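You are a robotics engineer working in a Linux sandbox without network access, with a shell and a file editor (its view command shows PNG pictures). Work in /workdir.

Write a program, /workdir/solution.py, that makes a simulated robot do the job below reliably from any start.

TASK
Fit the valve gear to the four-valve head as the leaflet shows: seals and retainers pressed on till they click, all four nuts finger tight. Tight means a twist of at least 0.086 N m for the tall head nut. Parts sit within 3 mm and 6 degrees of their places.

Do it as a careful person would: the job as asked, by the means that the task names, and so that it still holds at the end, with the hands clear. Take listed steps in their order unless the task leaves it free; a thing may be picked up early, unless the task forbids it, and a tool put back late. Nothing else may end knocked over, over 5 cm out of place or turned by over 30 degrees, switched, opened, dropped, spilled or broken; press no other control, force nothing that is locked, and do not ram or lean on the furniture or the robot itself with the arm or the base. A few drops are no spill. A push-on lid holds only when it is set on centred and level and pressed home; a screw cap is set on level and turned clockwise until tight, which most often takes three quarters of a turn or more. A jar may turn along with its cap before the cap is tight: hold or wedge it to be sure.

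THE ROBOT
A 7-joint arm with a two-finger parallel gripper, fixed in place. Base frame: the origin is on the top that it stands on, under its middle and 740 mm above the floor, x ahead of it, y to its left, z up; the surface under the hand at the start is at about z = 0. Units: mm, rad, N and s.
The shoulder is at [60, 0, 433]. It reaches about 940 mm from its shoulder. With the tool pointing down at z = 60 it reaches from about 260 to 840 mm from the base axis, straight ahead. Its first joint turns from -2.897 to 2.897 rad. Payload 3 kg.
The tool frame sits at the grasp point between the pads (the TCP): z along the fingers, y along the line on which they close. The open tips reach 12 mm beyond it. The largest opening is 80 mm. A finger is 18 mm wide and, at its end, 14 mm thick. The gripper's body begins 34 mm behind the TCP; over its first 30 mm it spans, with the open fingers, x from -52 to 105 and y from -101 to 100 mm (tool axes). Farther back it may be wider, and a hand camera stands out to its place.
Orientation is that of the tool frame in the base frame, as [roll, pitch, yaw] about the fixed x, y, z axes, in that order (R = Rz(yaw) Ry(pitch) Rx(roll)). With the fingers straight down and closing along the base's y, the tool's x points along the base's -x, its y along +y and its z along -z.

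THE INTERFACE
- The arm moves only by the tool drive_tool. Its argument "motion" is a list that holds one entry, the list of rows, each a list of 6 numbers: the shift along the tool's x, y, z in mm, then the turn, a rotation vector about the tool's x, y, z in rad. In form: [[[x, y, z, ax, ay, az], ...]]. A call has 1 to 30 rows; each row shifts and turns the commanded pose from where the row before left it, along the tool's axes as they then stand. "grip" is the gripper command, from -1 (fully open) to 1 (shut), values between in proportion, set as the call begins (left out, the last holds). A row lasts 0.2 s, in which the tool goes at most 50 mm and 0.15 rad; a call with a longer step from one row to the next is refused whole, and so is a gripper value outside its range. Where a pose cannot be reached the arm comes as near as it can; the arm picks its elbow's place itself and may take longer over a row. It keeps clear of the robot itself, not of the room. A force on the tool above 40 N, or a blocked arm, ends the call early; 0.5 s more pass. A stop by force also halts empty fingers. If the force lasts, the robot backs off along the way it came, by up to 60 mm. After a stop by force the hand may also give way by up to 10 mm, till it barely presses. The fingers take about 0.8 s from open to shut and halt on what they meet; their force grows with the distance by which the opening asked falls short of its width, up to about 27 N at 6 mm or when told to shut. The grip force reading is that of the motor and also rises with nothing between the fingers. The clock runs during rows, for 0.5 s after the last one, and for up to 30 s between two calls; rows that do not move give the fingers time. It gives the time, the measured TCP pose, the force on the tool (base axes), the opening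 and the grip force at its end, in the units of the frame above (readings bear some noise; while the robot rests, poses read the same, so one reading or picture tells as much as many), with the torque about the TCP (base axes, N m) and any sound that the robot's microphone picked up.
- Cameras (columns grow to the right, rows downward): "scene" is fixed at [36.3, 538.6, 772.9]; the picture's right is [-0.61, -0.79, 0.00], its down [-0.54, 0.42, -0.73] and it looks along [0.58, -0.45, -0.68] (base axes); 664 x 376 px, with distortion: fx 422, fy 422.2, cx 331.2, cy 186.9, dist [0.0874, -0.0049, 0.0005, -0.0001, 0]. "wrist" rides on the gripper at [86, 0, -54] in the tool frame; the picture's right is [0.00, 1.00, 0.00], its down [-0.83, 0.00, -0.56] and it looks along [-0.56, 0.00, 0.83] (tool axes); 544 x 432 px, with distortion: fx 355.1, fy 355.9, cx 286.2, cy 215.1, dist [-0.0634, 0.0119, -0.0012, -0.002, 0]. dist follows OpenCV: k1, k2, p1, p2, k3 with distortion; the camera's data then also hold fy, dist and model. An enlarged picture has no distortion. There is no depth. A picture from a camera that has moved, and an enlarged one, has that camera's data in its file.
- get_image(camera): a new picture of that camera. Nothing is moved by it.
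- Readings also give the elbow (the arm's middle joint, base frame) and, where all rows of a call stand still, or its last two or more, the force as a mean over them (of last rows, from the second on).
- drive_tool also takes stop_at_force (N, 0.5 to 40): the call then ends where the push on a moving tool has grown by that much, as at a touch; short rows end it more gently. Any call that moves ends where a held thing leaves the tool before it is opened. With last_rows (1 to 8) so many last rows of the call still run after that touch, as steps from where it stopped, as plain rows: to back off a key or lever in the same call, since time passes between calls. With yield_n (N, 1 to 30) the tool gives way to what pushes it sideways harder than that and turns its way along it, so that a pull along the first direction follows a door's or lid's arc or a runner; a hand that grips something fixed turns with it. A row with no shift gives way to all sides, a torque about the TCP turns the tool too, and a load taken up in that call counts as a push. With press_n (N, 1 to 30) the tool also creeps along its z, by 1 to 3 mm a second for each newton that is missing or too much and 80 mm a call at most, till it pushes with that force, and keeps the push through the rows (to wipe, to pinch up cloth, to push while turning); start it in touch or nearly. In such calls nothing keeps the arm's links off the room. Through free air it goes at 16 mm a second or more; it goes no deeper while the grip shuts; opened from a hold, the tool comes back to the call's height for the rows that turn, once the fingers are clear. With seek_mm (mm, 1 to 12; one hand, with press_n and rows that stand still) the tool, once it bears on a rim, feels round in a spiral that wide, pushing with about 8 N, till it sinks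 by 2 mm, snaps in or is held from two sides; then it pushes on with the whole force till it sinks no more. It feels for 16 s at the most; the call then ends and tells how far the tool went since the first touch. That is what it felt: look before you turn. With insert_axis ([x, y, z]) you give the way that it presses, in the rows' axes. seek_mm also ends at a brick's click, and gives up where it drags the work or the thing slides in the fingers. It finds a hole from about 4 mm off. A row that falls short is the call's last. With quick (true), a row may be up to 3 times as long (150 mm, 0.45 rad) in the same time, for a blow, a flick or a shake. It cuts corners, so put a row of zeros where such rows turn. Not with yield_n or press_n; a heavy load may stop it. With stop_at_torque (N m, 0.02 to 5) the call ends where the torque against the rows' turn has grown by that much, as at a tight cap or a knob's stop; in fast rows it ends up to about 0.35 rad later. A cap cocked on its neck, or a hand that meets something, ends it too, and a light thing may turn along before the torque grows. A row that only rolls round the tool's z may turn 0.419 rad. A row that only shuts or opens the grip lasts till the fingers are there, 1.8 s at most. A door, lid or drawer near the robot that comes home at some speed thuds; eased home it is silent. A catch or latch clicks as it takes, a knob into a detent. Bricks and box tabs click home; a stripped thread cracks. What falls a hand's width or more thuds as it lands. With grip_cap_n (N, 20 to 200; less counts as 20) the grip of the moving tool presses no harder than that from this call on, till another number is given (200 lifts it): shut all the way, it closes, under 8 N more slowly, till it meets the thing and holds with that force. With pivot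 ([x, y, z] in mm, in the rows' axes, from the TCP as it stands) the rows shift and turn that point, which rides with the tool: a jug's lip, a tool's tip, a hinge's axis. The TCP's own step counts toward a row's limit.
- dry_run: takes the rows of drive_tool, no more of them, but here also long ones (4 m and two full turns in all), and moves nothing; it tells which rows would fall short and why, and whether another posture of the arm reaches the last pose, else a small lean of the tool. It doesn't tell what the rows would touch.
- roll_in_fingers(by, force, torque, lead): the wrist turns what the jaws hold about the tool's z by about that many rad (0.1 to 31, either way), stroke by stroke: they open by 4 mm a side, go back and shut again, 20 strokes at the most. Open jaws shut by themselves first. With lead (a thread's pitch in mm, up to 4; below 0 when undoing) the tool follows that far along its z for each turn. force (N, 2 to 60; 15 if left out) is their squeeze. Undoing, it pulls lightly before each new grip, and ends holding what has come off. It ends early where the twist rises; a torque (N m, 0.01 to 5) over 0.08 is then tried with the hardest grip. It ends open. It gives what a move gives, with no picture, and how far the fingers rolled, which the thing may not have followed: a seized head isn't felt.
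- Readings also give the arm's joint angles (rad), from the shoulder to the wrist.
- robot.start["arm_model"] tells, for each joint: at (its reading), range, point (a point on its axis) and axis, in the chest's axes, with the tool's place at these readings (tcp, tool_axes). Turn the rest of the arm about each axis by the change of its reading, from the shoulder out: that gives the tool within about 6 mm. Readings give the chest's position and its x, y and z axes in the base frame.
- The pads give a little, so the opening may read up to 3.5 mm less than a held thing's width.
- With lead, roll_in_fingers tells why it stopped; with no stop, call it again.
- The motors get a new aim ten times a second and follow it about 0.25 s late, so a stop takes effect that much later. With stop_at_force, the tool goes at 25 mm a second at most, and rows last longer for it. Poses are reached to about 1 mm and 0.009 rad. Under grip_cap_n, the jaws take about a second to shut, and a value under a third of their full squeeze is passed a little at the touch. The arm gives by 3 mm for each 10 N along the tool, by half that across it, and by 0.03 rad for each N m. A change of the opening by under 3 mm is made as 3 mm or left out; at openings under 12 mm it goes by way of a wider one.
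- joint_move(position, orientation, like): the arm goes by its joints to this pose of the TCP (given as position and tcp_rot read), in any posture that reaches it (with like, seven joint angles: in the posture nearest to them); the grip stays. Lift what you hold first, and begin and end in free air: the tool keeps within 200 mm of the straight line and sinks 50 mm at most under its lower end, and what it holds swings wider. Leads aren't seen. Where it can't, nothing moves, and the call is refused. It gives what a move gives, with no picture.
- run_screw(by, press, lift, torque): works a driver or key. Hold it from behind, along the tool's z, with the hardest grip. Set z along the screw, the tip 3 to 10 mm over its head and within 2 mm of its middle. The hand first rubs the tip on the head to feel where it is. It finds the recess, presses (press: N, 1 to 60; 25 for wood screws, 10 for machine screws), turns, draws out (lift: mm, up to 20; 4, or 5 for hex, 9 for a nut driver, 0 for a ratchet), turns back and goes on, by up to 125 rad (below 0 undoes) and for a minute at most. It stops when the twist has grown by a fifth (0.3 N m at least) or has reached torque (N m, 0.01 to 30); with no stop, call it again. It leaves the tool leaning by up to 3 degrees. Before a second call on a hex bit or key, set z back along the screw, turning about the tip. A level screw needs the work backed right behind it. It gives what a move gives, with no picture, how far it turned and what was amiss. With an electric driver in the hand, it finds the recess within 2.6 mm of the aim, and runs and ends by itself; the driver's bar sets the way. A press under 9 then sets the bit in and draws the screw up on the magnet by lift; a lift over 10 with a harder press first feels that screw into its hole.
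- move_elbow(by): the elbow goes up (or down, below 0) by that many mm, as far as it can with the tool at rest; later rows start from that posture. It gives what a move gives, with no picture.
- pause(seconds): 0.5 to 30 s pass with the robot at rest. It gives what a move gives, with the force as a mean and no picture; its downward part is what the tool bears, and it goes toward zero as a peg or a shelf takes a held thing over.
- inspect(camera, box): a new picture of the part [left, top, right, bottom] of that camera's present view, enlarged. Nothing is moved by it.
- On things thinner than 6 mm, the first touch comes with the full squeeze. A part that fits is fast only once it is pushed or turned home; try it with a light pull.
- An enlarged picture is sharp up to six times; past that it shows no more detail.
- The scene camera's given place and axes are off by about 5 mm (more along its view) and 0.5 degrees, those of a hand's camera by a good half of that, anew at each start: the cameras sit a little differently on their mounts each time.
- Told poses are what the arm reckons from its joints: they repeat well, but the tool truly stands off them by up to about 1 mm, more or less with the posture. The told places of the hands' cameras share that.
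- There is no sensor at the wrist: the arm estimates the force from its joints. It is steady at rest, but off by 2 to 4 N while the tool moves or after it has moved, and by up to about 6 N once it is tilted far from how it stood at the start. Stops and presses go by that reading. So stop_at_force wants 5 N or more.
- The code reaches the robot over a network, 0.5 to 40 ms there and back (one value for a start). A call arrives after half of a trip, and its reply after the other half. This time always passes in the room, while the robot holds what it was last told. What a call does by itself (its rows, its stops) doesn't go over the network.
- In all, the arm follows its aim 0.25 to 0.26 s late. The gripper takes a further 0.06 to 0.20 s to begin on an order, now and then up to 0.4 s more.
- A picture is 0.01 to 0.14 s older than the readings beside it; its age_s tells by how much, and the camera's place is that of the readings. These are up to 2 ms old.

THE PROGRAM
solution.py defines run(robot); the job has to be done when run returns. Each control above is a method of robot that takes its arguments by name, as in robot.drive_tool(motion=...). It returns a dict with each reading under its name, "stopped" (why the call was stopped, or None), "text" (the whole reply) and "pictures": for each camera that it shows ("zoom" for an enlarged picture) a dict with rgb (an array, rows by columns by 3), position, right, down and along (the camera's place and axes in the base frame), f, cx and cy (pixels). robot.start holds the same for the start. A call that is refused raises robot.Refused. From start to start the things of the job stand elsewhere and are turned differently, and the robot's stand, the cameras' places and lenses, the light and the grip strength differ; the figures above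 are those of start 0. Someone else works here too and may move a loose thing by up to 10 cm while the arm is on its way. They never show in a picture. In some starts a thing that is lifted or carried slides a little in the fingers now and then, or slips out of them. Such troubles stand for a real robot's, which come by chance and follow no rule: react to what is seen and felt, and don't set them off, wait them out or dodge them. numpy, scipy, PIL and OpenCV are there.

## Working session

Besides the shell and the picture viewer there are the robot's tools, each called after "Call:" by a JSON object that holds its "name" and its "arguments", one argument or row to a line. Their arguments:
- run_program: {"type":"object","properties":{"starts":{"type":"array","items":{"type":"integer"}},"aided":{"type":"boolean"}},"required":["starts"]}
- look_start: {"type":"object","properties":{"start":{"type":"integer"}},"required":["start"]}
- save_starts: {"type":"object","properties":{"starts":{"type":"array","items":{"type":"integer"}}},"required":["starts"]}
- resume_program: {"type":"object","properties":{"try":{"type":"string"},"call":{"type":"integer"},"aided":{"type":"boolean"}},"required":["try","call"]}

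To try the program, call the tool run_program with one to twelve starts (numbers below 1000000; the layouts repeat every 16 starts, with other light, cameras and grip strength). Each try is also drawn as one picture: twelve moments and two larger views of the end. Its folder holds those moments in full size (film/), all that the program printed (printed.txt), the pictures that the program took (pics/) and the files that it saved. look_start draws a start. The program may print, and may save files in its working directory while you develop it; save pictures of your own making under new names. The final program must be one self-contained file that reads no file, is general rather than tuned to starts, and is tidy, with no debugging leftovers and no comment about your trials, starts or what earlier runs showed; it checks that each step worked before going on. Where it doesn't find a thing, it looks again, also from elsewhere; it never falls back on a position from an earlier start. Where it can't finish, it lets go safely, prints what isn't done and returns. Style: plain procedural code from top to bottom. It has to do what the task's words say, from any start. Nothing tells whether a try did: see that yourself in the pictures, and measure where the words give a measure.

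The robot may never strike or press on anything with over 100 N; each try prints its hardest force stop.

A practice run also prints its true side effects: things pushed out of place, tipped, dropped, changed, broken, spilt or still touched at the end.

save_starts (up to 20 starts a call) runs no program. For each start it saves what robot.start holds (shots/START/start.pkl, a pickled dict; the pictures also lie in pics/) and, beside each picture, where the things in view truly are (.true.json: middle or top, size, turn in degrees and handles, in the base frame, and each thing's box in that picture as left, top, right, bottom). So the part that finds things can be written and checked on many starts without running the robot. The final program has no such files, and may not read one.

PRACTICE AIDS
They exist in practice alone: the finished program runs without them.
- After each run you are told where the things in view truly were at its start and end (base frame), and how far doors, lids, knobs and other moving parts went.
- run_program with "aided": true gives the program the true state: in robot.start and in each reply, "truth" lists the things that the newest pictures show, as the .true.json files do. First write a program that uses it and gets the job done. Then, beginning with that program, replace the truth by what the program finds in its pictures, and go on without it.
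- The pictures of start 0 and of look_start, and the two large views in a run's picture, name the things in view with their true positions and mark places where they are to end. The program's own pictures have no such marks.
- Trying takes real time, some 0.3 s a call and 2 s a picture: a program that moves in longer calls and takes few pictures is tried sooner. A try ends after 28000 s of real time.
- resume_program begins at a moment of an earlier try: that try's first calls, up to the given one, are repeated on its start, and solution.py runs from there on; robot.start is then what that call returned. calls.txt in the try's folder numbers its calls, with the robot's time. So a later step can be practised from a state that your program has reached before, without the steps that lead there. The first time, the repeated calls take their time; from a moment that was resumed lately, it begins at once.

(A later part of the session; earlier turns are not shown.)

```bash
    """The pose of a part of this kind near the point: its worth, the confirmed share of its edges and the pose."""
    guesses = [pose(sighted(pics[0], point, height)) @ R for R, height in attitudes(kind)]
    if kind in SMALL:
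        worth, share, T = search(MODELS[kind], guesses, pics, radius, [1.5] + FINE, keep=8, density=3,
                                 loose=(3, 3, 3 if len(pics) > 1 else 0.3, 0.15, 0.15, 0.15))
        return worth, share, rested(kind, T, pics)
    reaches, loose = [3, 2, 1.5, 1, 0.7, 0.5, 0.4], (9, 9, 3, 0.15, 0.15, 0.15)
    M = MODELS['shaft' if kind == 'camshaft' else kind]
    worth, share, T = search(M, guesses, pics, radius, reaches, keep=6, density=1, loose=loose)
    return rolled(T, pics) if kind == 'camshaft' else (worth, share, T)


def rolled(T, pics):
    """The camshaft's pose with the turn about its axis that the lobes show."""
    M, rolls = MODELS['camshaft'], [T @ spin('y', a) for a in np.arange(0, 6.28, 0.1745)]
    rolls.sort(key=lambda U: np.dot(agreement(M, U, pics, 0.5), (-1, 0.4)))
    return search(M, rolls[:4], pics, 1, [1, 0.7, 0.5, 0.4], loose=(9, 9, 3, 0.15, 0.15, 0.15))


def add(kind, T, share=1.0):
    S['things'].append(dict(kind=kind, T=T, share=share, tries=0))
    return S['things'][-1]


def forget(thing):
    S['things'] = [other for other in S['things'] if other is not thing]


def loose(kind):
    return [thing for thing in S['things'] if thing['kind'] == kind]


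def missing(kind):
    return COUNT[kind] - sum(k == kind for k, _ in S['fitted']) - len(loose(kind))


def middle(kind, T):
    return apply(T, (0, 0, 20 * (kind == 'carrier')))


def claimed(point, eye, margin):
    """Whether a known part lies on the line of sight to this point."""
    solids = [(planes, corners + margin * unit(corners - corners.mean(0)))
              for thing in S['things'] for planes, corners in shapes(thing['kind'], thing['T'])]
    return hidden((point + unit(point - eye) * 30)[None], eye, solids, -margin)[0]


def large_part(kind, wide, guesses):
    """Look for the camshaft or the carrier in a wide picture, and make sure of it in an enlarged one."""
    M = MODELS['shaft' if kind == 'camshaft' else kind]
    known = [solid for thing in S['things'] for solid in shapes(thing['kind'], thing['T'])]
    bare = dict(rgb=wide['rgb'], f=wide['f'], c=wide['c'], T=wide['T'], screens=[],
                blank=cover(wide, fixtures() + known + wide['screens'], 3))
    h, w = wide['rgb'].shape[:2]
    places = at_height(wide, [(w * a, h * b) for a in (0.3, 0.7) for b in (0.28, 0.72)], 10)
    turns = attitudes(kind)[1::3] if kind == 'camshaft' else attitudes(kind)
    ranked = [slide(M, pose(p + (0, 0, height)) @ R, bare, 130, 0.8) for p in places for R, height in turns]
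    tried = []
    for worth, T in sorted(ranked, key=lambda c: -c[0])[:60]:
        point = middle(kind, T)
        if len(tried) == guesses or not on_table(point) or any(np.linalg.norm(point - p) < 45 for p in tried):
            continue
        if worth > (-0.11 if kind == 'camshaft' else -0.03) * outline(M, T, bare)[3].sum():
            tried.append(point)
            pic = screened(photo(point, 170))
            _, share, T = identify(kind, T[:3, 3], [pic], 25)
            save('big_%s_%d' % (kind, share * 100), pic, [(MODELS[kind], T)]); log('  big', kind, round(worth), round(share, 2), vec(T))  #D
            if share > SURE[kind] and len(showing(MODELS[kind], T, pic)) > 350:
                return add(kind, T, share)


def scan(centre, least):
    """From where the camera is, find the parts around a point that aren't known yet."""
    wide = photo(centre, 9999)
    save('wide', wide)  #D
    for kind in ('carrier', 'camshaft'):
        if missing(kind):
            large_part(kind, wide, 3)
    size, found = np.array(S['lens']['rgb'].shape[1::-1]), []
    for corner in ((0, 0), (1, 0), (0, 1), (1, 1)):
        found += spots(enlarge(size * corner, 1.9), 7, least)
    seen = []
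    for clear, point, tint in sorted(found, key=lambda c: -c[0]):
        off = {kind: np.linalg.norm(tint - TINTS[kind]) for kind in SMALL}
        kinds = [kind for kind in SMALL if missing(kind) > 0 and off[kind] < min(0.35, min(off.values()) + 0.16)]
        if kinds and all(np.linalg.norm(point - p) > 11 for p in seen) and not claimed(point, wide['T'][:3, 3], 4):
            seen.append(point)
            pic = screened(photo(point, 60))
            (worth, share, T), kind = max(((identify(kind, point, [pic], 14), kind) for kind in kinds), key=lambda c: c[0][0])
            save('%s_%d' % (kind, share * 100), pic, [(MODELS[kind], T)]); log('  spot', round(clear, 2), tint, kind, round(worth), round(share, 2), T[:3, 3], round(np.degrees(angle(T[:3, 2], (0, 0, 1)))))  #D
            if share > SURE[kind] and worth > (0 if kind == 'spring' else 12):
                add(kind, T, share)


def survey(kinds, thorough=0):
    """Look over the bench till all parts of these kinds are known; each more thorough round looks from other places."""
    places = [[(0, 10), (250, 10), (-250, 10)], [(x, y) for y in (-90, 130) for x in (110, -110, 360, -360)],
              [(x, y) for y in (0, 170, -150) for x in (0, 200, -200, 400, -400)]][thorough]
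    for x, y in places:
        centre = apply(S['board'], (x, y, BOARD_TOP))
        if any(missing(kind) > 0 for kind in kinds):
            if view(centre, 440 - 70 * thorough, headings=bearing(S['board']) + np.arange(8) * np.pi / 4):
                scan(centre, 0.22 - 0.05 * thorough)
    return all(missing(kind) <= 0 for kind in kinds)


def find_bench():
    """Find the board with its head and the leaflet behind it, and calibrate the hand camera."""
    pics, calibrated, head = [straightened(S['robot'].start['pictures']['scene'])], False, None
    S['leaflet'] = shift(z=-999)
    rise(370, 40)
    for k in range(8):
        S['board'] = S['head'] = spot_board(pics) if head is None else head
        target = apply(S['head'], (0, 0, 70))
        if not view(target, 440, headings=None if k == 0 else np.radians([k * 135 + d for d in (-20, 0, 20)])):
            continue
        calibrated = calibrated or calibrate()
        head = match_head(S['head'], photo(target, 290))
        pics.append(photo(target, 9999))
        log('bench', calibrated, head is not None and vec(head), vec(inverse(S['mount']) @ S['camera'])); save('bench', pics[-1])  #D
        if head is not None:
            S['head'], S['board'] = head, pose((*head[:2, 3], 0)) @ spin('z', bearing(head))
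            leaflet = match_leaflet(pics[-1:])
            log('leaflet', leaflet is not None and vec(inverse(head) @ leaflet))  #D
            if calibrated and leaflet is not None:
                wood = np.dstack([*np.meshgrid(np.r_[-250:-100:5, 100:250:5], np.arange(-110, 120, 5)), np.full((46, 60), 12)])
                L, seen = colours(pics[-1], apply(S['board'], wood))
                S['leaflet'], S['wood'] = leaflet, np.median(L[seen], 0)
                return True
    return False


E
cat > src/60_grasp.py <<'E'
# ---------------------------------------------------------------- taking parts and setting them down

# For fitting: the height of the finger tips over the part's origin, the width there, and the headings in the part's frame.
# The camshaft is held between its gear and the flange next to it, so that the fingers stay clear of the valves.
ROUND = range(0, 360, 10)
GRIPS = dict(seal=(-3.5, 13, ROUND), spring=(3, 23, ROUND), retainer=(2.2, 13, ROUND), dowel=(3, 12, ROUND),
             nut=(-2, 13, range(0, 360, 60)), camshaft=(11.7, 26.8, (0, 180)), carrier=(30.5, 17.1, (90, 270)))
TILTS = np.radians([-32, -25, -20, -15, -10, -5, 0, 5, 10, 15, 20, 25, 30, 35, 40, 45, 50])


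def clasp(point, heading, tilt, x, z):
    """The tool in a part's frame, holding it so that this point of it is at x, z between the pads."""
    return facing(point, np.radians(heading), np.radians(tilt)) @ shift(-x, 0, -z)


def fitting_grips(kind, rolls=range(-24, 25, 6)):
    tips, width, headings = GRIPS[kind]
    if kind == 'camshaft':
        return [(clasp((0, -45.6, 0), h, t, 0, 12 + tips), width) for h in headings for t in rolls]
    return [(clasp((0, 0, tips), h, 0, 0, 12), width) for h in headings]


def other_grips(kind, T):
    """Grips by which a part can be moved to a better place or turned over."""
    if kind == 'camshaft':
        return fitting_grips(kind, range(0, 360, 5))
    if kind == 'carrier':
        return [(clasp((0, 0, 34), h, t, 0, z), width) for h, width in ((90, 17.1), (270, 17.1), (0, 55.4), (180, 55.4))
                for t in range(-50, 51, 10) for z in (7, 9)]
    half, radius = SMALL[kind]
    up, out = T[2, :3], []
    F = spin('z', np.arctan2(up[1], up[0]) if np.hypot(*up[:2]) > 0.05 else 0) @ shift(z=-1.25 * (kind == 'retainer'))
    across, endwise = (F, 2 * radius + 1.5 * (kind == 'nut'), range(0, 360, 15)), (F @ spin('x', np.pi / 2), 2 * half, (0, 180))
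    for E, width, headings in (across, endwise):
        for H in (E @ clasp((0, 0, 0), h, t, 0, 0) for h in headings for t in range(0, 360, 5)):
            if up @ H[:3, 2] < -0.62 and abs(up @ H[:3, 1]) < 0.45:
                out += [(H @ shift(-x, 0, -z), width) for x in (-4, -2, 0, 2, 4) for z in (5, 7, 9)]
    return out


def opening(width):
    return min(width + 8, 80)


def rate(thing, grips, price):
    """The best of these grips that the arm can take without touching anything else: price, grip, width and index."""
    T = thing['T']
    tools, widths = T @ np.array([H for H, _ in grips]), np.array([width for _, width in grips])
    price = np.where(tools[:, 2, 2] < -0.62, price + 6 * tools[:, 2, 1] ** 2, np.inf)
    others, own = obstacles(thing), relief(shapes(thing['kind'], T), T[:3, 3], 260, 1, 0.3, 0)[0]
    for margin, spacing, fine in ((0.6, 30, np.inf), (0.6, 2.5, np.inf), (2, 2.5, 2.0), (4, 2.5, 0.8), (7, 2.5, 0.3)):
        heights, corner, cell = relief(others, T[:3, 3], 260, 1, margin, 1.0)
        for width in set(widths):
            i = np.flatnonzero(np.isfinite(price) & (widths == width))
            clear = headroom((np.maximum(heights, own), corner, cell), tools[i], hand_points(opening(width), spacing)) > 0
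            price[i[~clear]] += fine
        if margin == 0.6 and spacing == 2.5:
            price[np.argsort(price)[700:]] = np.inf
            i = np.flatnonzero(np.isfinite(price))
            if not len(i):
                break
            price[i] += reachable(tools[i])[1] + 0.3 * np.minimum(reachable(shift(z=45) @ tools[i])[1], 5)
    best = price.argmin()
    return price[best], grips[best][0], widths[best], best


def outcomes(kind, grips):
    """For each grip the best way to set the part down: what remains to be done then, the tool's tilt and its height."""
    G = inverse(np.array([H for H, _ in grips]))
    corners = np.concatenate([c for _, c in MODELS[kind]['solids']])[::3]
    hand, left, heights = hand_points(30, 30), [], []
    for tilt in TILTS:
        up = facing((0, 0, 0), 0, tilt)[2]
        row = up @ G
        low, floor = (row[:, :3] @ corners.T).min(1) + row[:, 3], (hand @ up[:3]).min() - 1
        lean = np.degrees(np.arccos(np.clip(row[:, 2], -1, 1)))
        if kind in ('spring', 'dowel'):
            lean = np.minimum(lean, 180 - lean)
        if kind == 'camshaft':
            todo = lean / 40 + (row[:, 1] / 0.1) ** 2
        else:
            rests = ((0, 35, 0), (129, 12, 4), (180, 15, 7)) if kind == 'retainer' else ((0, 14, 0), (90, 12, 4), (180, 14, 7))
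            todo = np.min([more + ((lean - at) / within) ** 2 for at, within, more in rests], 0)
        left.append(todo + (np.maximum(low - floor, 0) / 2.5) ** 2 + 0.3 * tilt ** 2)
        heights.append(-np.minimum(low, floor))
    best = np.argmin(left, 0)
    return np.min(left, 0), TILTS[best], np.array(heights)[best, np.arange(len(best))]


def approach(kind, seat, G):
    """Of the tool poses that hold the part in its seat with room for the fingers, the easiest: its price and the pose."""
    turns = (0,) if kind == 'camshaft' else (0, np.pi)
    if kind in SMALL:
        heading = dict(dowel=15, nut=78 if seat[0, 3] * seat[1, 3] > 0 else -18).get(kind, 90)
        turns = np.radians((heading, heading + 180)) - np.arctan2(-G[0, 1], -G[0, 0])
    tools = np.array([S['head'] @ seat @ spin('z', a) @ inverse(G) for a in turns])
    price = reachable(shift(z=30) @ tools)[1] + (kind == 'nut') * np.minimum(reachable(tools @ spin('z', 1.1))[1], 99)
    return price.min(), tools[price.argmin()]


def plan(thing, seat):
    """How to take a part: straight to its seat if it can be, else to a free place where it will stand better."""
    kind, T = thing['kind'], thing['T']
    if kind in ('spring', 'dowel') and T[2, 2] < 0:
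        T = thing['T'] = T @ spin('x', np.pi)
    grips = fitting_grips(kind)
    price = np.full(len(grips), np.inf if seat is None else 0.0)
    if kind == 'camshaft' and seat is not None:
        price += [approach(kind, seat, inverse(H))[0] + 3 * (1 + H[2, 2]) for H, _ in grips]
    price, H, width, _ = rate(thing, grips, price)
    direct = dict(price=price, H=H, width=width, direct=True, tilt=0.0)
    if price < 4:
        return direct
    grips = other_grips(kind, T)
    left, tilts, heights = outcomes(kind, grips)
    x, z = inverse(np.array([H for H, _ in grips]))[:, [0, 2], 3].T
    extra = 0.01 * x ** 2 + 0.05 * z if kind in SMALL else 0.5 * np.array([width > 50 for _, width in grips])
    other, H, width, i = rate(thing, grips, left + extra)
    return direct if price <= other + 4 else dict(price=other + 4, H=H, width=width, direct=False, tilt=tilts[i])


def closeup(thing, radius):
    kind = thing['kind']
    span = 2 * radius + (30 if kind == 'spring' else 20 if kind in SMALL else 115)
    return screened(photo(middle(kind, thing['T']), span), thing)


def examine(thing):
    """Look closely at a part from above. False if it isn't there."""
    kind, radius = thing['kind'], 25 if thing['tries'] else 14
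    if not view(middle(kind, thing['T']), 170 if kind in SMALL else 240, by=0.15):
        return False
    thing['pic'] = closeup(thing, radius)
    worth, share, T = identify(kind, thing['T'][:3, 3], [thing['pic']], radius)
    save('ex_%s_%d' % (kind, share * 100), thing['pic'], [(MODELS[kind], T)]); log('  examine', kind, round(worth), round(share, 2), T[:3, 3], T[:3, 3] - thing['T'][:3, 3], round(np.degrees(angle(T[:3, 2], (0, 0, 1)))))  #D
    if share > SURE[kind]:
        thing['T'] = T
    return share > SURE[kind]


def alike(kind, T, near):
    """Of the poses that look the same as T, the nearest to the given one."""
    count = dict(camshaft=1, carrier=2, nut=6).get(kind, 360)
    flips = [np.eye(4)] + [spin('x', np.pi)] * (kind in ('spring', 'dowel'))
    turns = twist(np.outer(np.arange(count) * 2 * np.pi / count, (0, 0, 1)))
    options = np.concatenate([(T @ F)[:3, :3] @ turns for F in flips])
    return pose(T[:3, 3], options[np.sum(options * near[:3, :3], (1, 2)).argmax()])


def aim_at(thing, seat):
    """Plan a grip and check the part's place from just above it. The plan comes back, or None."""
    kind, way = thing['kind'], plan(thing, seat)
    for _ in range(3):
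        log('  plan', round(way['price'], 2), 'width', way['width'], 'tool z', (thing['T'] @ way['H'])[:3, 2], 'G', inverse(way['H'])[:3, 3], 'direct' if way['direct'] else 'set %d' % np.degrees(way['tilt']))  #D
        tool, thing['blocked'] = thing['T'] @ way['H'], not np.isfinite(way['price'])
        if thing['blocked'] or not travel(shift(z=28) @ tool, opening(way['width'])):
            return None
        pics = [closeup(thing, 10), thing['pic']]
        T = fit(MODELS[kind], identify(kind, thing['T'][:3, 3], pics, 6)[2], pics[:1], FINE, (2, 2, 0.01, 1e-4, 1e-4, 0.05))
        share = np.divide(*agreement(MODELS[kind], T, pics[:1], 0.25))
        save('hov_%s_%d' % (kind, share * 100), pics[0], [(MODELS[kind], T)]); log('  hover', round(share, 2), T[:3, 3] - thing['T'][:3, 3], round(np.degrees(angle(T[:3, 2], (0, 0, 1)))))  #D
        if share < SURE[kind] - 0.05:
            return None
        thing['T'] = alike(kind, T, thing['T'])
        if apart(thing['T'] @ way['H'], tool) < 2 and askew(thing['T'] @ way['H'], tool) < 0.06:
            return way
        way = plan(thing, seat)
    return None


def take(thing, seat):
    """Pick a part up. False if it isn't in the hand afterwards."""
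    way = aim_at(thing, seat)
    if way is None:
        return False
    kind, goal = thing['kind'], thing['T'] @ way['H']
    drive(shift(z=20) @ goal)
    settle(goal, step=5, stop_at_force=10)
    G, squeeze = inverse(way['H']), 5 if kind == 'seal' else 0
    G[[0, 2], 3] = (inverse(S['tool']) @ thing['T'])[[0, 2], 3]
    log('  miss', vec(inverse(goal) @ S['tool']))  #D
    if apart(S['tool'], goal) < 2.5:
        jaws(squeeze)
        log('  gap', S['gap'], 'of', way['width']); S['lifted'] = S['t']  #D
        if max(way['width'] - 7, squeeze + 2) < S['gap'] < way['width'] + 5:
            forget(thing)
            S['held'] = {**thing, **way, 'G': G, 'empty': squeeze + 1.5}
            rise(goal[2, 3] + 14, 4)
            return S['held'] is not None
        jaws(opening(way['width']))
    rise(goal[2, 3] + 35)
    return False


def free_place(held):
    """A tool pose that sets the held part down on a clear part of the board, where it is easy to take again."""
    kind, G, head, here = held['kind'], held['G'], S['head'][:2, 3], S['tool'][:2, 3]
    big, level_tool = kind not in SMALL, facing((0, 0, 0), 0, held['tilt'])
    corners = np.concatenate([corners for _, corners in shapes(kind, G)])
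    height = -min(apply(level_tool, corners)[:, 2].min(), apply(level_tool, hand_points(30, 30))[:, 2].min() - 1)
    places = np.array([(x, y, BOARD_TOP) for x in range(-300, 301, 15) for y in range(-110, 96, 15)], float)
    edge = np.minimum(349 - np.abs(places[:, 0]), 139 - np.abs(places[:, 1] + 10))
    places = apply(S['board'], places)
    heights, corner, cell = relief(obstacles(), head, 420, 3, 1, 0)
    room = cv2.distanceTransform((heights < BOARD_TOP + 2).astype(np.uint8), cv2.DIST_L2, 5) * cell
    room = -above((room, corner, cell), places * (1, 1, 0))
    price = np.maximum((100 if big else 65) - np.minimum(room, edge + 15), 0) / 12
    price += (np.maximum(np.abs(np.hypot(places[:, 0] - 60, places[:, 1]) - 480) - 90, 0) / 70) ** 2
    price += (np.linalg.norm(places[:, :2] - here, axis=1) + np.linalg.norm(places[:, :2] - head, axis=1)) / 400
    price += 2.0 * ((places[:, :2] - head) @ (here - head) < -1500)
    price += [sum(1.5 * (np.linalg.norm(p - q) < 50) for q in S['used']) for p in places]
    chosen = []
    for i in np.argsort(price):
        if room[i] > (66 if big else 24) and edge[i] > (60 if big else 20) and len(chosen) < 20:
            chosen += [i] * all(np.linalg.norm(places[i] - places[j]) > 25 for j in chosen)
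    if not chosen:
        return None
    turns = [spin('z', a) @ level_tool for a in np.radians(np.arange(0, 360, 15))]
    tools = np.array([pose(places[i] + (*-(R @ G)[:2, 3], height)) @ R for i in chosen for R in turns])
    Q, ease = reachable(tools)
    price = np.repeat(price[chosen], len(turns)) + ease + 0.2 * np.abs(Q - S['joints']).max(1)
    chart, hand = relief(obstacles(), head, 600, 2, 6, 0.5), hand_points(opening(held['width']), 5)
    price[headroom(chart, tools, hand) < 0] = np.inf
    again = []
    for T in tools @ G:
        axis = np.arctan2(T[1, 2], T[0, 2])
        if big:
            again.append([shift(z=35) @ pose(T[:3, 3]) @ spin('z', bearing(T)) @ H for H, _ in fitting_grips(kind, (0,))])
        else:
            tilts = (0.85, -0.55) if abs(T[2, 2]) < 0.8 else (0, 0)
            again.append([facing(T[:3, 3] + (0, 0, 15), axis + k * np.pi, tilt) for k, tilt in enumerate(tilts)])
    again = np.reshape(again, (-1, 4, 4))
    price += np.minimum(reachable(again)[1] + 3 * (headroom(chart, again, hand) < 0), 4).reshape(-1, 2).min(1)
    return tools[price.argmin()] if np.isfinite(price.min()) else None


def let_go(gap):
    S['held'] = None
    jaws(gap)


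def set_down():
    """Put the held part on a free place and let go of it. The part comes back as a loose thing, or None if it was lost."""
    held = S['held']
    for _ in range(3):
        goal = free_place(held)
        log('  place', goal is not None and vec(inverse(S['head']) @ goal @ held['G']))  #D
        if goal is not None and travel(shift(z=15) @ goal) or not S['held']:
            break
        S['used'].append((S['tool'] if goal is None else goal @ held['G'])[:3, 3])
    else:
        goal = None
    if not S['held']:
        return None
    if goal is None:
        drive(pose((*S['aim'][:2, 3], 15), S['aim'][:3, :3]), step=3, stop_at_force=8)
    else:
        drive(shift(z=9) @ goal)
        drive(shift(z=-1) @ goal, step=2.5, stop_at_force=8)
    thing = add(held['kind'], S['tool'] @ held['G'])
    thing['tries'], S['lost'] = held['tries'] + 1, None
    S['used'].append(thing['T'][:3, 3])
    let_go(opening(held['width']))
    rise(S['aim'][2, 3] + 35, 10)
    return thing


E
cat > src/70_fit.py <<'E'
# ---------------------------------------------------------------- fitting parts to the head

SEATS = ([(kind, shift(*at, z)) for kind, z in (('seal', 82.2), ('spring', 83.3), ('retainer', 104)) for at in STEMS]
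         + [('camshaft', shift(z=BEARING_TOP))] + [('dowel', shift(*at, 92)) for at in STUDS[:2]]
         + [('carrier', shift(z=BEARING_TOP))] + [('nut', shift(*at, 120)) for at in STUDS])
# The height of a part's origin just before it meets the head, and where the fingers let go of it, over its seat.
ENTRY = dict(seal=(36, 0.5), spring=(46, 0), retainer=(14, 0.7), camshaft=(24, 0), dowel=(39, 11.3), carrier=(34.5, 0), nut=(11, 7.9))
# For a push with the finger tips: their gap and the height of the part's top over its origin.
PUSH = dict(seal=(7, 6), spring=(15, 17), retainer=(8, 6), dowel=(9, 8.2), carrier=(8, 40))
CLICKS = ('seal', 'retainer')
FLAT = np.pi / 3


def locate_head():
    """Bring the head's pose up to date from where the camera is; it has some play on its board."""
    pic = photo(apply(S['head'], (0, 0, 85)), 190)
    pic['screens'] += [solid for kind, seat in S['fitted'] for solid in shapes(kind, S['head'] @ seat)]
    if S['held']:
        pic['screens'] += shapes(S['held']['kind'], pic['tool'] @ S['held']['G'])
    for radius, turns in ((4, (0,)), (30, (-0.08, -0.04, 0, 0.04, 0.08))):
        guesses = [pose((*S['head'][:2, 3], HEAD_LIFT)) @ spin('z', bearing(S['head']) + a) for a in turns]
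        _, share, T = search(MODELS['head'], guesses, [pic], radius, [1.5, 1, 0.6, 0.4, 0.3, 0.3], keep=2,
                             loose=(3, 3, 0.01, 1e-5, 1e-5, 0.01))
        log('  head', round(share, 2), vec(inverse(S['head']) @ T)[[0, 1, 5]]); save('head_%d' % (share * 100), pic, [(MODELS['head'], T)])  #D
        if share > 0.55:
            S['head'] = T
            if apart(T, S['board']) > 4 or askew(T, S['board']) > 0.04:
                S['board'] = shift(z=-HEAD_LIFT) @ T
            return True
    return False


def steady():
    """Look at how the part sits in the fingers. False if it has slid or can't be made out."""
    held = S['held']
    kind, G, M = held['kind'], held['G'], MODELS[held['kind']]
    pic = photo(middle(kind, S['tool'] @ G), 50 if kind in SMALL else 135)
    tool, fits = pic['tool'], []
    for z in (0, -2.5, 2.5, 5):
        T = fit(M, tool @ shift(z=z) @ G, [pic], [1.5] + FINE, (0.7, 0.5, 0.7, 0.02, 0.08, 0.02), tool[:3, :3])
        fits.append((np.divide(*agreement(M, T, [pic])) - 0.05 * (z != 0), inverse(tool) @ T))
    share, seen = max(fits, key=lambda c: c[0])
    save('in_%s_%d' % (kind, share * 100), pic, [(M, tool @ seen)]); log('  inhand', round(share, 2), (seen - G)[:3, 3], np.degrees(rotvec(seen[:3, :3] @ G[:3, :3].T)))  #D
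    if share < SURE[kind] - 0.05:
        return False
    held['G'] = seen
    if apart(seen, G) > (1.5 if kind in SMALL else 3) or angle(seen[:3, 2], G[:3, 2]) > 0.09:
        return False
    if kind in SMALL:
        held['G'] = pose(seen[:3, 3], G[:3, :3])
    return True


def lower(goal, force, beyond=2.5):
    """Go straight down to a tool pose, feeling round for the way in where it sticks. How high the tool ends over it."""
    held = S['held']
    for radius in (1.0, 1.8, 0):
        drive(shift(z=-beyond) @ goal, step=3, stop_at_force=force)
        left = S['tool'][2, 3] - goal[2, 3]
        log('  lower', round(left, 1), 'F', round(S['force'], 1), 'miss', (S['tool'] - goal)[:2, 3])  #D
        if left < 1.7 or not radius or S['held'] is not held:
            return left
        here = shift(z=left - 3) @ goal
        drive(*[shift(x, y) @ here for x, y in circle(radius, n=8)], here)


def push_home(kind, seat):
    """Push on a part's top with the finger tips, till it clicks if it should. False if it isn't felt in its seat."""
    gap, top = PUSH[kind]
    heading = np.arctan2(-S['aim'][0, 1], S['aim'][1, 1])
    goal = facing(apply(S['head'] @ seat, (np.sign(seat[0, 3]) * 2.0 * (kind == 'dowel'), 0, top + 12)), heading)
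    settle(shift(z=6) @ goal, step=10, stop_at_force=10)
    jaws(gap)
    left = lower(goal, 16 if kind == 'dowel' else 9, 7)
    if kind in CLICKS and abs(left) < 3:
        for depth in (7, 10, 13, 16, 19):
            if S['clicked'] or not drive(shift(z=-depth) @ goal, step=3):
                break
            log('  press', depth, round(S['tool'][2, 3] - goal[2, 3], 1), 'F', round(S['force'], 1))  #D
    rise(goal[2, 3] + 50, 10)
    return S['clicked'] if kind in CLICKS else -2.5 < left < 1.7


def seen_in_seat(kind, seat, heights=(0,), turns=(0,)):
    """The pose in which a part shows at its seat, in the seat's frame, or None."""
    M, T = MODELS[kind], S['head'] @ seat
    pic = screened(photo(middle(kind, T) + (0, 0, np.mean(heights)), 45 if kind in SMALL else 140))
    loose = (0.4, 0.4, 2, 0.005, 0.005, 0.2) if kind in SMALL else (1, 1, 3, 0.05, 0.05, 0.02)
    fits = [fit(M, T @ shift(z=z) @ spin('z', a), [pic], FINE, loose, T[:3, :3]) for z in heights for a in turns]
    share, seen = max(((np.divide(*agreement(M, U, [pic])), U) for U in fits), key=lambda c: c[0])
    if kind == 'camshaft':
        _, share, seen = rolled(seen, [pic])
    log('  seen', round(share, 2), vec(inverse(T) @ seen)); save('seen_%s_%d' % (kind, share * 100), pic, [(M, seen)])  #D
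    return inverse(T) @ seen if share > SURE[kind] else None


def nut_height(seat):
    seen = seen_in_seat('nut', seat, np.arange(0, 9, 1.3), np.radians((0, 15, 30, 45)))
    return None if seen is None else seen[2, 3]


def screw_down(seat):
    """Run the nut down its stud a flat at a time, in the sector that the carrier leaves to the fingers, and tighten it."""
    start, lowest = S['aim'], apply(S['head'], (0, 0, 134.5))[2]
    drive(start @ spin('z', FLAT), turn=0.2)
    let_go(19)
    drive(start, turn=0.36)
    strokes, before = 8, 99
    for _ in range(8):
        for _ in range(strokes):
            start = shift(z=-min(0.25, start[2, 3] - lowest)) @ start
            drive(S['aim'], start @ spin('z', FLAT), turn=0.36, gap=0)
            gripped = S['gap'] > 10
            log('    stroke', S['gap'], round(S['force'], 1))  #D
            drive(S['aim'], start, turn=0.36, gap=19)
            if not gripped:
                return False
        height = nut_height(seat)
        if height is None or height < 1.3 or height > before - 0.2:
            break
        strokes, before = int(np.clip((height - 0.8) / 0.33, 1, 10)), height
    for _ in range(30):
        reply = note(S['robot'].roll_in_fingers(by=1.04, force=15, torque=0.15, lead=1.5))
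        brief(reply, '    roll')  #D
        S['aim'] = S['tool']
        if S['gap'] < 10:
            return False
        drive(start, turn=0.36)
        if reply['stopped'] or reply['fingers rolled'] < 1:
            height = nut_height(seat)
            return height is None or height < 1.5
    return False


def insert(seat):
    """Bring the held part into its seat and check that it is there. False if it is still in the hand, or lost."""
    kind, lenient = S['held']['kind'], S['held']['tries'] > 4
    entry, release = ENTRY[kind]
    if not (steady() or lenient) or not travel(shift(z=entry + 20) @ approach(kind, seat, S['held']['G'])[1]):
        return False
    if not locate_head() or not (steady() or lenient):
        return False
    goal, S['clicked'] = approach(kind, seat, S['held']['G'])[1], False
    if askew(goal, S['aim']) > 0.3:
        goal = S['head'] @ seat @ inverse(S['head'] @ seat @ spin('z', np.pi)) @ goal
    settle(shift(z=entry) @ goal)
    if S['held']:
        left = lower(shift(z=release) @ goal, 22 if kind == 'seal' else 10, 0 if kind == 'dowel' else 2.5)
        if S['held'] and left > (2.5 if kind in ('nut', 'camshaft', 'carrier') else 5):
            rise(goal[2, 3] + entry + 15, 5)
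            return False
    if kind == 'nut' and S['held']:
        done = screw_down(seat)
    else:
        if S['held']:
            drive(shift(z=S['tool'][2, 3] - goal[2, 3]) @ goal)
        let_go(GRIPS[kind][1] + (3.5 if kind == 'dowel' else 7))
        done = kind in PUSH and (S['clicked'] and kind in CLICKS or push_home(kind, seat))
    jaws(GRIPS[kind][1] + 7) if kind == 'nut' else None
    rise(goal[2, 3] + entry + 20)
    if kind == 'camshaft':
        seen = seen_in_seat(kind, seat, (0, 4))
        done = seen is not None and np.linalg.norm(seen[:3, 3]) < 1.8 and angle(seen[:3, 1], (0, 1, 0)) < 0.035
    S['lost'] = None if done else (S['head'] @ seat)[:3, 3]
    return done


def seek(kind, near):
    """Find a part that isn't where it was thought to be: first close by, then all over the bench."""
    log('SEEK', kind, near)  #D
    if near is not None and view(np.r_[near[:2], BOARD_TOP], 380):
        scan(np.r_[near[:2], BOARD_TOP], 0.2)
    return any(loose(kind) or survey([kind], thorough) for thorough in range(3)) or bool(loose(kind))


def make_room(thing):
    """Move the nearest other part out of the way."""
    others = sorted((other for other in S['things'] if other is not thing), key=lambda other: apart(other['T'], thing['T']))
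    for other in others[:3]:
        if apart(other['T'], thing['T']) < 110 and examine(other) and take(other, None):
            set_down()
            return


def fit_part(kind, seat):
    """Fetch a part of this kind, stand it the right way up if need be, and fit it."""
    thing = None
    for _ in range(25):
        if S['lost'] is not None or not loose(kind):
            near, S['lost'] = S['lost'], None
            if not seek(kind, near):
                return False
        if thing is None:
            thing = min(loose(kind), key=lambda t: t['tries'] - t['share'] + apart(t['T'], S['head']) / 1000)
        if not examine(thing):
            forget(thing)
            S['lost'], thing = thing['T'][:3, 3], None
        elif not take(thing, seat):
            thing['tries'] += 1
            if thing.get('blocked') and all(other.get('blocked') for other in loose(kind)):
                make_room(thing)
            thing = None
        elif S['held']['direct'] and insert(seat):
            S['fitted'].append((kind, seat))
            return True
        else:
            thing = set_down() if S['held'] else None
    return False


def assemble():
    """Do the job. What isn't done comes back, as a list of words."""
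    if not find_bench():
        return ['the head and its leaflet were not found; nothing is fitted']
    survey(COUNT)
    log('missing', {k: missing(k) for k in COUNT if missing(k)}); dump('survey')  #D
    for i, (kind, seat) in enumerate(SEATS):
        log('=====', kind, seat[:3, 3])  #D
        if not fit_part(kind, seat):
            return [f'{kind} at x {seat[0, 3]:.0f}, y {seat[1, 3]:.0f} of the head' for kind, seat in SEATS[i:]]
        dump('s%02d' % i)  #D
    return []


def run(robot):
    begin(robot)
    try:
        undone = assemble()
    except robot.Refused as refusal:
        undone = [f'{len(SEATS) - len(S["fitted"])} parts, after the robot refused a call: {refusal}']
    if S['held']:
        set_down()
    rise(S['aim'][2, 3] + 60)
    jaws(80)
    print('Not done: ' + '; '.join(undone) if undone else 'The valve gear is fitted.')
E
cat > exp/dbg.py <<'E'


import pickle, time
np.set_printoptions(precision=2, suppress=True, linewidth=170)
def vec(T): return np.r_[T[:3,3], np.degrees(rotvec(T[:3,:3]))]
def log(*a):
    with open('log.txt', 'a') as f: print('%6.1f' % S.get('t', 0), *a, file=f)
def brief(r, tag=''):
    log(tag, 'p', np.array(r['position']), 'F', np.array(r['force']), 'gap', r['finger_gap'], 'STOP %s' % r['stopped'][:110] if r['stopped'] else '',
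          {k: v for k, v in r.items() if not k.startswith('stopped') and k not in ('t','position','force','wrist_torque','finger_gap','gripper_force','pictures','text','truth','arm_model','tcp_rot','joint angles','elbow','chest position','chest axes','stops so far','mean force',"joints allow a turn about the tool's z of")} or '')
    return r
def drawn(pic, items=()):
    im = pic['rgb'].copy()
    for M, T in items:
        for u, v in outline(M, T, pic)[1][::2]:
            cv2.circle(im, (int(u*16), int(v*16)), 12, (255,0,255), -1, cv2.LINE_AA, 4)
    return im
def save(name, pic, items=()):
    S['n'] = S.get('n', 0) + 1; name = 'd%04d_%03d_%s' % (S['t'], S['n'], name)
    cv2.imwrite(name + '.jpg', drawn(pic, items)[..., ::-1])
    small = {k: v for k, v in pic.items() if k in ('f', 'c', 'T', 'tool')}
    small.update(jpg=cv2.imencode('.jpg', pic['rgb'], [cv2.IMWRITE_JPEG_QUALITY, 95])[1], gap=S['gap'], state={k: S.get(k) for k in ('head', 'board', 'leaflet', 'fitted', 'camera', 'wood')},
                 things=[(t['kind'], t['T']) for t in S['things']], held=S['held'] and (S['held']['kind'], S['held']['G']))
    pickle.dump((small, [T for M, T in items]), open(name + '.pkl', 'wb'))
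def dump(name='state'):
    D = {k: v for k, v in S.items() if k not in ('robot', 'maps')}
    D['things'] = [{k: v for k, v in t.items() if k != 'pic'} for t in S['things']]
    D['lens'] = {**S['lens'], 'rgb': np.broadcast_to(np.uint8(0), (1, 1, 3)), 'shape': S['lens']['rgb'].shape}
    pickle.dump(D, open(name + '.pkl', 'wb')); log('cpu', round(time.process_time()))
def restore(robot, path):
    S.update(pickle.load(open(path, 'rb'))); S['robot'] = robot; S['lens']['rgb'] = np.zeros(S['lens']['shape'], np.uint8)
    if robot: note({'stopped': None, **robot.start})
E
./mk.sh debug; df -h /workdir | tail -1; du -sh runs; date
```

```text
1558 solution.py
/dev/vda        252G  3.8G   78G   5% /
1.4G	runs
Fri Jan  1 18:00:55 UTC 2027
```

Call:
{"name": "run_program", "arguments": {
  "starts": [0,1,2,3]
}}

```text
start 0: the program ran to its end; ended at 1585 s after 1283 calls; force stops 0; side effects: vg spring2 on the floor; picture: runs/028_start0/film.png
truly, at the start (base frame, mm): valve spring middle [702.0, 180.0, 17.0], turned -33.0 degrees; valve spring middle [625.0, -116.0, 29.0], turned -119.0 degrees; valve spring middle [875.0, -5.0, 29.0], turned 36.0 degrees; valve spring middle [555.0, 153.0, 29.0], turned -93.0 degrees; camshaft middle [404.0, 48.0, 32.0], turned 172.0 degrees; hollow dowel middle [240.0, 52.0, 20.0], turned -64.0 degrees; hollow dowel middle [471.0, 123.0, 20.0], turned 87.0 degrees; rocker carrier middle [275.0, -40.0, 32.0], turned 180.0 degrees; stem seal middle [436.0, 132.0, 18.0], turned -91.0 degrees; spring retainer middle [783.0, -74.0, 18.0], turned 55.0 degrees; stem seal middle [567.0, -108.0, 18.0], turned 160.0 degrees; spring retainer middle [737.0, -110.0, 18.0], turned 154.0 degrees; stem seal middle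 [877.0, -96.0, 18.0], turned -39.0 degrees; spring retainer middle [507.0, -115.0, 18.0], turned 158.0 degrees; stem seal middle [832.0, -115.0, 18.0], turned -5.0 degrees; spring retainer middle [796.0, 48.0, 18.0], turned -61.0 degrees
truly, at the end (base frame, mm): valve spring middle [574.0, -5.0, 84.0], turned -26.0 degrees; valve spring middle [507.0, 25.0, 84.0], turned -101.0 degrees; valve spring middle [1426.0, 4.0, -728.0], turned 144.0 degrees; valve spring middle [507.0, -5.0, 84.0], turned -51.0 degrees; camshaft middle [404.0, 48.0, 32.0], turned 172.0 degrees; hollow dowel middle [240.0, 52.0, 20.0], turned -64.0 degrees; hollow dowel middle [479.0, 120.0, 20.0], turned 56.0 degrees; rocker carrier middle [275.0, -40.0, 32.0], turned 180.0 degrees; stem seal middle [507.0, 25.0, 83.0], turned -110.0 degrees; spring retainer middle [737.0, -110.0, 18.0], turned 154.0 degrees; stem seal middle [573.0, 25.0, 83.0], turned 70.0 degrees; spring retainer middle [507.0, -115.0, 18.0], turned 158.0 degrees; tall head nut middle [516.0, 149.0, 19.0], turned -157.0 degrees; tall head nut middle [337.0, 154.0, 19.0], turned -137.0 degrees; tall head nut middle [345.0, -71.0, 19.0], turned -87.0 degrees; tall head nut middle [202.0, 80.0, 19.0], turned -139.0 degrees
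Not done: spring at x -33, y -15 of the head; retainer at x 33, y 15 of the head; retainer at x 33, y -15 of the head; retainer at x -33, y 15 of the head; retainer at x -33, y -15 of the head; camshaft at x 0, y 0 of the head; dowel at x 23, y 44 of the head; dowel at x -23, y -44 of the head; carrier at x 0, y 0 of the head; nut at x 23, y 44 of the head; nut at x -23, y -44 of the head; nut at x 23, y -44 of the head; nut at x -23, y 44 of the head

start 1: the program ran to its end; ended at 1927 s after 1173 calls; force stops 1, the hardest at 40 N; side effects: none; picture: runs/028_start1/film.png
truly, at the start (base frame, mm): valve spring middle [676.0, 264.0, 29.0], turned 11.0 degrees; valve spring middle [686.0, 215.0, 29.0], turned -140.0 degrees; valve spring middle [562.0, 414.0, 29.0], turned -115.0 degrees; valve spring middle [450.0, 165.0, 17.0], turned 74.0 degrees; camshaft middle [264.0, 467.0, 22.0], turned 84.0 degrees; hollow dowel middle [115.0, 431.0, 20.0], turned 116.0 degrees; hollow dowel middle [79.0, 361.0, 8.0], turned -177.0 degrees; rocker carrier middle [175.0, 260.0, 32.0], turned -180.0 degrees; stem seal middle [771.0, 439.0, 18.0], turned -99.0 degrees; spring retainer middle [305.0, 338.0, 18.0], turned 17.0 degrees; stem seal middle [551.0, 290.0, 18.0], turned -119.0 degrees; spring retainer middle [570.0, 164.0, 6.0], turned 73.0 degrees; stem seal middle [807.0, 179.0, 6.0], turned 53.0 degrees; spring retainer middle [588.0, 245.0, 18.0], turned 107.0 degrees; stem seal middle [633.0, 167.0, 6.0], turned -38.0 degrees; spring retainer middle [740.0, 370.0, 18.0], turned -101.0 degrees
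truly, at the end (base frame, mm): valve spring middle [474.0, 325.0, 84.0], turned 90.0 degrees; valve spring middle [473.0, 295.0, 84.0], turned -81.0 degrees; valve spring middle [408.0, 295.0, 84.0], turned -37.0 degrees; camshaft middle [441.0, 315.0, 90.0], turned 180.0 degrees; rocker carrier middle [441.0, 310.0, 110.0], turned 180.0 degrees; stem seal middle [473.0, 295.0, 83.0], turned -113.0 degrees; spring retainer middle [407.0, 295.0, 104.0], turned 60.0 degrees; spring retainer middle [473.0, 295.0, 104.0], turned 157.0 degrees; spring retainer middle [408.0, 325.0, 104.0], turned -116.0 degrees; spring retainer middle [474.0, 325.0, 104.0], turned 45.0 degrees; tall head nut middle [464.0, 354.0, 121.0], turned -107.0 degrees; tall head nut middle [463.0, 266.0, 121.0], turned 96.0 degrees; tall head nut middle [418.0, 354.0, 121.0], turned -24.0 degrees; tall head nut middle [417.0, 266.0, 121.0], turned -66.0 degrees; four-valve head middle [441.0, 310.0, 67.0], turned 180.0 degrees; valve gear parts board middle [440.0, 320.0, 13.0], turned 180.0 degrees
The valve gear is fitted.

start 2: the program ran to its end; ended at 578 s after 326 calls; force stops 0; side effects: none; picture: runs/028_start2/film.png
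truly, at the start (base frame, mm): valve spring middle [730.0, 159.0, 29.0], turned 120.0 degrees; valve spring middle [874.0, 117.0, 29.0], turned -115.0 degrees; valve spring middle [811.0, 372.0, 17.0], turned -117.0 degrees; valve spring middle [678.0, 240.0, 29.0], turned -96.0 degrees; camshaft middle [357.0, 140.0, 28.0], turned -1.0 degrees; hollow dowel middle [259.0, 218.0, 20.0], turned -63.0 degrees; hollow dowel middle [417.0, 342.0, 20.0], turned -123.0 degrees; rocker carrier middle [186.0, 333.0, 27.0], turned 26.0 degrees; stem seal middle [711.0, 378.0, 6.0], turned 45.0 degrees; spring retainer middle [726.0, 116.0, 18.0], turned -87.0 degrees; stem seal middle [668.0, 369.0, 6.0], turned -173.0 degrees; spring retainer middle [776.0, 61.0, 6.0], turned 121.0 degrees; stem seal middle [484.0, 374.0, 6.0], turned 53.0 degrees; spring retainer middle [724.0, 72.0, 10.0], turned 54.0 degrees; stem seal middle [608.0, 345.0, 18.0], turned 34.0 degrees; spring retainer middle [825.0, 169.0, 18.0], turned 27.0 degrees
truly, at the end (base frame, mm): valve spring middle [730.0, 159.0, 29.0], turned 120.0 degrees; valve spring middle [874.0, 117.0, 29.0], turned -115.0 degrees; valve spring middle [811.0, 372.0, 17.0], turned -117.0 degrees; valve spring middle [678.0, 240.0, 29.0], turned -96.0 degrees; camshaft middle [357.0, 140.0, 28.0], turned -1.0 degrees; hollow dowel middle [420.0, 320.0, 20.0], turned -122.0 degrees; rocker carrier middle [186.0, 333.0, 27.0], turned 26.0 degrees; stem seal middle [507.0, 225.0, 83.0], turned -21.0 degrees; spring retainer middle [726.0, 116.0, 18.0], turned -87.0 degrees; stem seal middle [668.0, 369.0, 6.0], turned -173.0 degrees; spring retainer middle [776.0, 61.0, 6.0], turned 121.0 degrees; stem seal middle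 [484.0, 374.0, 6.0], turned 53.0 degrees; spring retainer middle [724.0, 72.0, 10.0], turned 54.0 degrees; stem seal middle [507.0, 195.0, 83.0], turned -71.0 degrees; spring retainer middle [825.0, 169.0, 18.0], turned 27.0 degrees; tall head nut middle [266.0, 100.0, 19.0], turned 60.0 degrees
Not done: seal at x -33, y 15 of the head; seal at x -33, y -15 of the head; spring at x 33, y 15 of the head; spring at x 33, y -15 of the head; spring at x -33, y 15 of the head; spring at x -33, y -15 of the head; retainer at x 33, y 15 of the head; retainer at x 33, y -15 of the head; retainer at x -33, y 15 of the head; retainer at x -33, y -15 of the head; camshaft at x 0, y 0 of the head; dowel at x 23, y 44 of the head; dowel at x -23, y -44 of the head; carrier at x 0, y 0 of the head; nut at x 23, y 44 of the head; nut at x -23, y -44 of the head; nut at x 23, y -44 of the head; nut at x -23, y 44 of the head

start 3: the program ran to its end; ended at 873 s after 537 calls; force stops 0; side effects: none; picture: runs/028_start3/film.png
truly, at the start (base frame, mm): valve spring middle [598.0, 362.0, 29.0], turned -84.0 degrees; valve spring middle [557.0, 384.0, 29.0], turned 94.0 degrees; valve spring middle [687.0, 113.0, 17.0], turned 77.0 degrees; valve spring middle [477.0, 137.0, 29.0], turned 4.0 degrees; camshaft middle [290.0, 230.0, 35.0], turned 180.0 degrees; hollow dowel middle [354.0, 370.0, 20.0], turned 155.0 degrees; hollow dowel middle [170.0, 114.0, 8.0], turned 171.0 degrees; rocker carrier middle [175.0, 210.0, 32.0], turned 180.0 degrees; stem seal middle [604.0, 117.0, 6.0], turned 43.0 degrees; spring retainer middle [767.0, 327.0, 18.0], turned 139.0 degrees; stem seal middle [418.0, 385.0, 18.0], turned 105.0 degrees; spring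 retainer middle [421.0, 142.0, 18.0], turned 76.0 degrees; stem seal middle [736.0, 408.0, 18.0], turned 126.0 degrees; spring retainer middle [761.0, 168.0, 18.0], turned -10.0 degrees; stem seal middle [565.0, 323.0, 18.0], turned 166.0 degrees; spring retainer middle [564.0, 152.0, 18.0], turned 12.0 degrees
truly, at the end (base frame, mm): valve spring middle [598.0, 362.0, 29.0], turned -84.0 degrees; valve spring middle [557.0, 384.0, 29.0], turned 94.0 degrees; valve spring middle [560.0, 310.0, 29.0], turned 149.0 degrees; valve spring middle [477.0, 137.0, 29.0], turned 4.0 degrees; camshaft middle [290.0, 230.0, 35.0], turned 180.0 degrees; hollow dowel middle [354.0, 370.0, 20.0], turned 155.0 degrees; rocker carrier middle [175.0, 210.0, 32.0], turned 180.0 degrees; stem seal middle [604.0, 117.0, 6.0], turned 43.0 degrees; spring retainer middle [767.0, 327.0, 18.0], turned 139.0 degrees; stem seal middle [407.0, 245.0, 83.0], turned -115.0 degrees; spring retainer middle [421.0, 142.0, 18.0], turned 76.0 degrees; stem seal middle [473.0, 245.0, 83.0], turned -155.0 degrees; spring retainer middle [761.0, 168.0, 18.0], turned -10.0 degrees; stem seal middle [407.0, 275.0, 83.0], turned 22.0 degrees; spring retainer middle [650.0, 250.0, 18.0], turned -168.0 degrees; tall head nut middle [481.0, 407.0, 19.0], turned 128.0 degrees
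Not done: seal at x -33, y -15 of the head; spring at x 33, y 15 of the head; spring at x 33, y -15 of the head; spring at x -33, y 15 of the head; spring at x -33, y -15 of the head; retainer at x 33, y 15 of the head; retainer at x 33, y -15 of the head; retainer at x -33, y 15 of the head; retainer at x -33, y -15 of the head; camshaft at x 0, y 0 of the head; dowel at x 23, y 44 of the head; dowel at x -23, y -44 of the head; carrier at x 0, y 0 of the head; nut at x 23, y 44 of the head; nut at x -23, y -44 of the head; nut at x 23, y -44 of the head; nut at x -23, y 44 of the head
```

```bash
cd /workdir; for d in runs/028_*; do echo $d; tail -3 $d/log.txt | cut -c1-200; done
```

```text
runs/028_start0
1577.4   hover 0.55 [ 4.28  1.99 -5.05] 90
1577.4   plan 6.16 width 23.0 tool z [-0.76  0.   -0.64] G [-4. -0.  9.] set -32
1580.4   hover 0.48 [0.44 1.68 1.43] 91
runs/028_start1
1921.0     roll p [463.1 266.3 135.2] F [-0.1 -1.2  0.5] gap 21.3 STOP the twist at the wrist rose to the torque asked for {'fingers rolled': 0.035, 'strokes': 2}
1921.7   seen 0.89 [-0.38 -0.12 -0.17 -0.01  0.03 36.11]
1924.7 cpu 249
runs/028_start2
 569.1   hover 0.4 [-0.04 -8.5  12.  ] 0
 574.0   examine seal 51 0.82 [483.74 374.56   6.5 ] [0.2  0.06 0.  ] 90
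 574.0   plan inf width 13 tool z [ 0.8 -0.6  0. ] G [-0.   0.   8.5] direct
runs/028_start3
 865.4   plan inf width 13 tool z [-0.68  0.73  0.  ] G [-0.   0.   8.5] direct
 869.1   examine seal 43 0.69 [604.05 116.47   6.5 ] [-0.17 -0.1   0.  ] 90
 869.1   plan inf width 13 tool z [-0.68  0.73  0.  ] G [-0.   0.   8.5] direct
```

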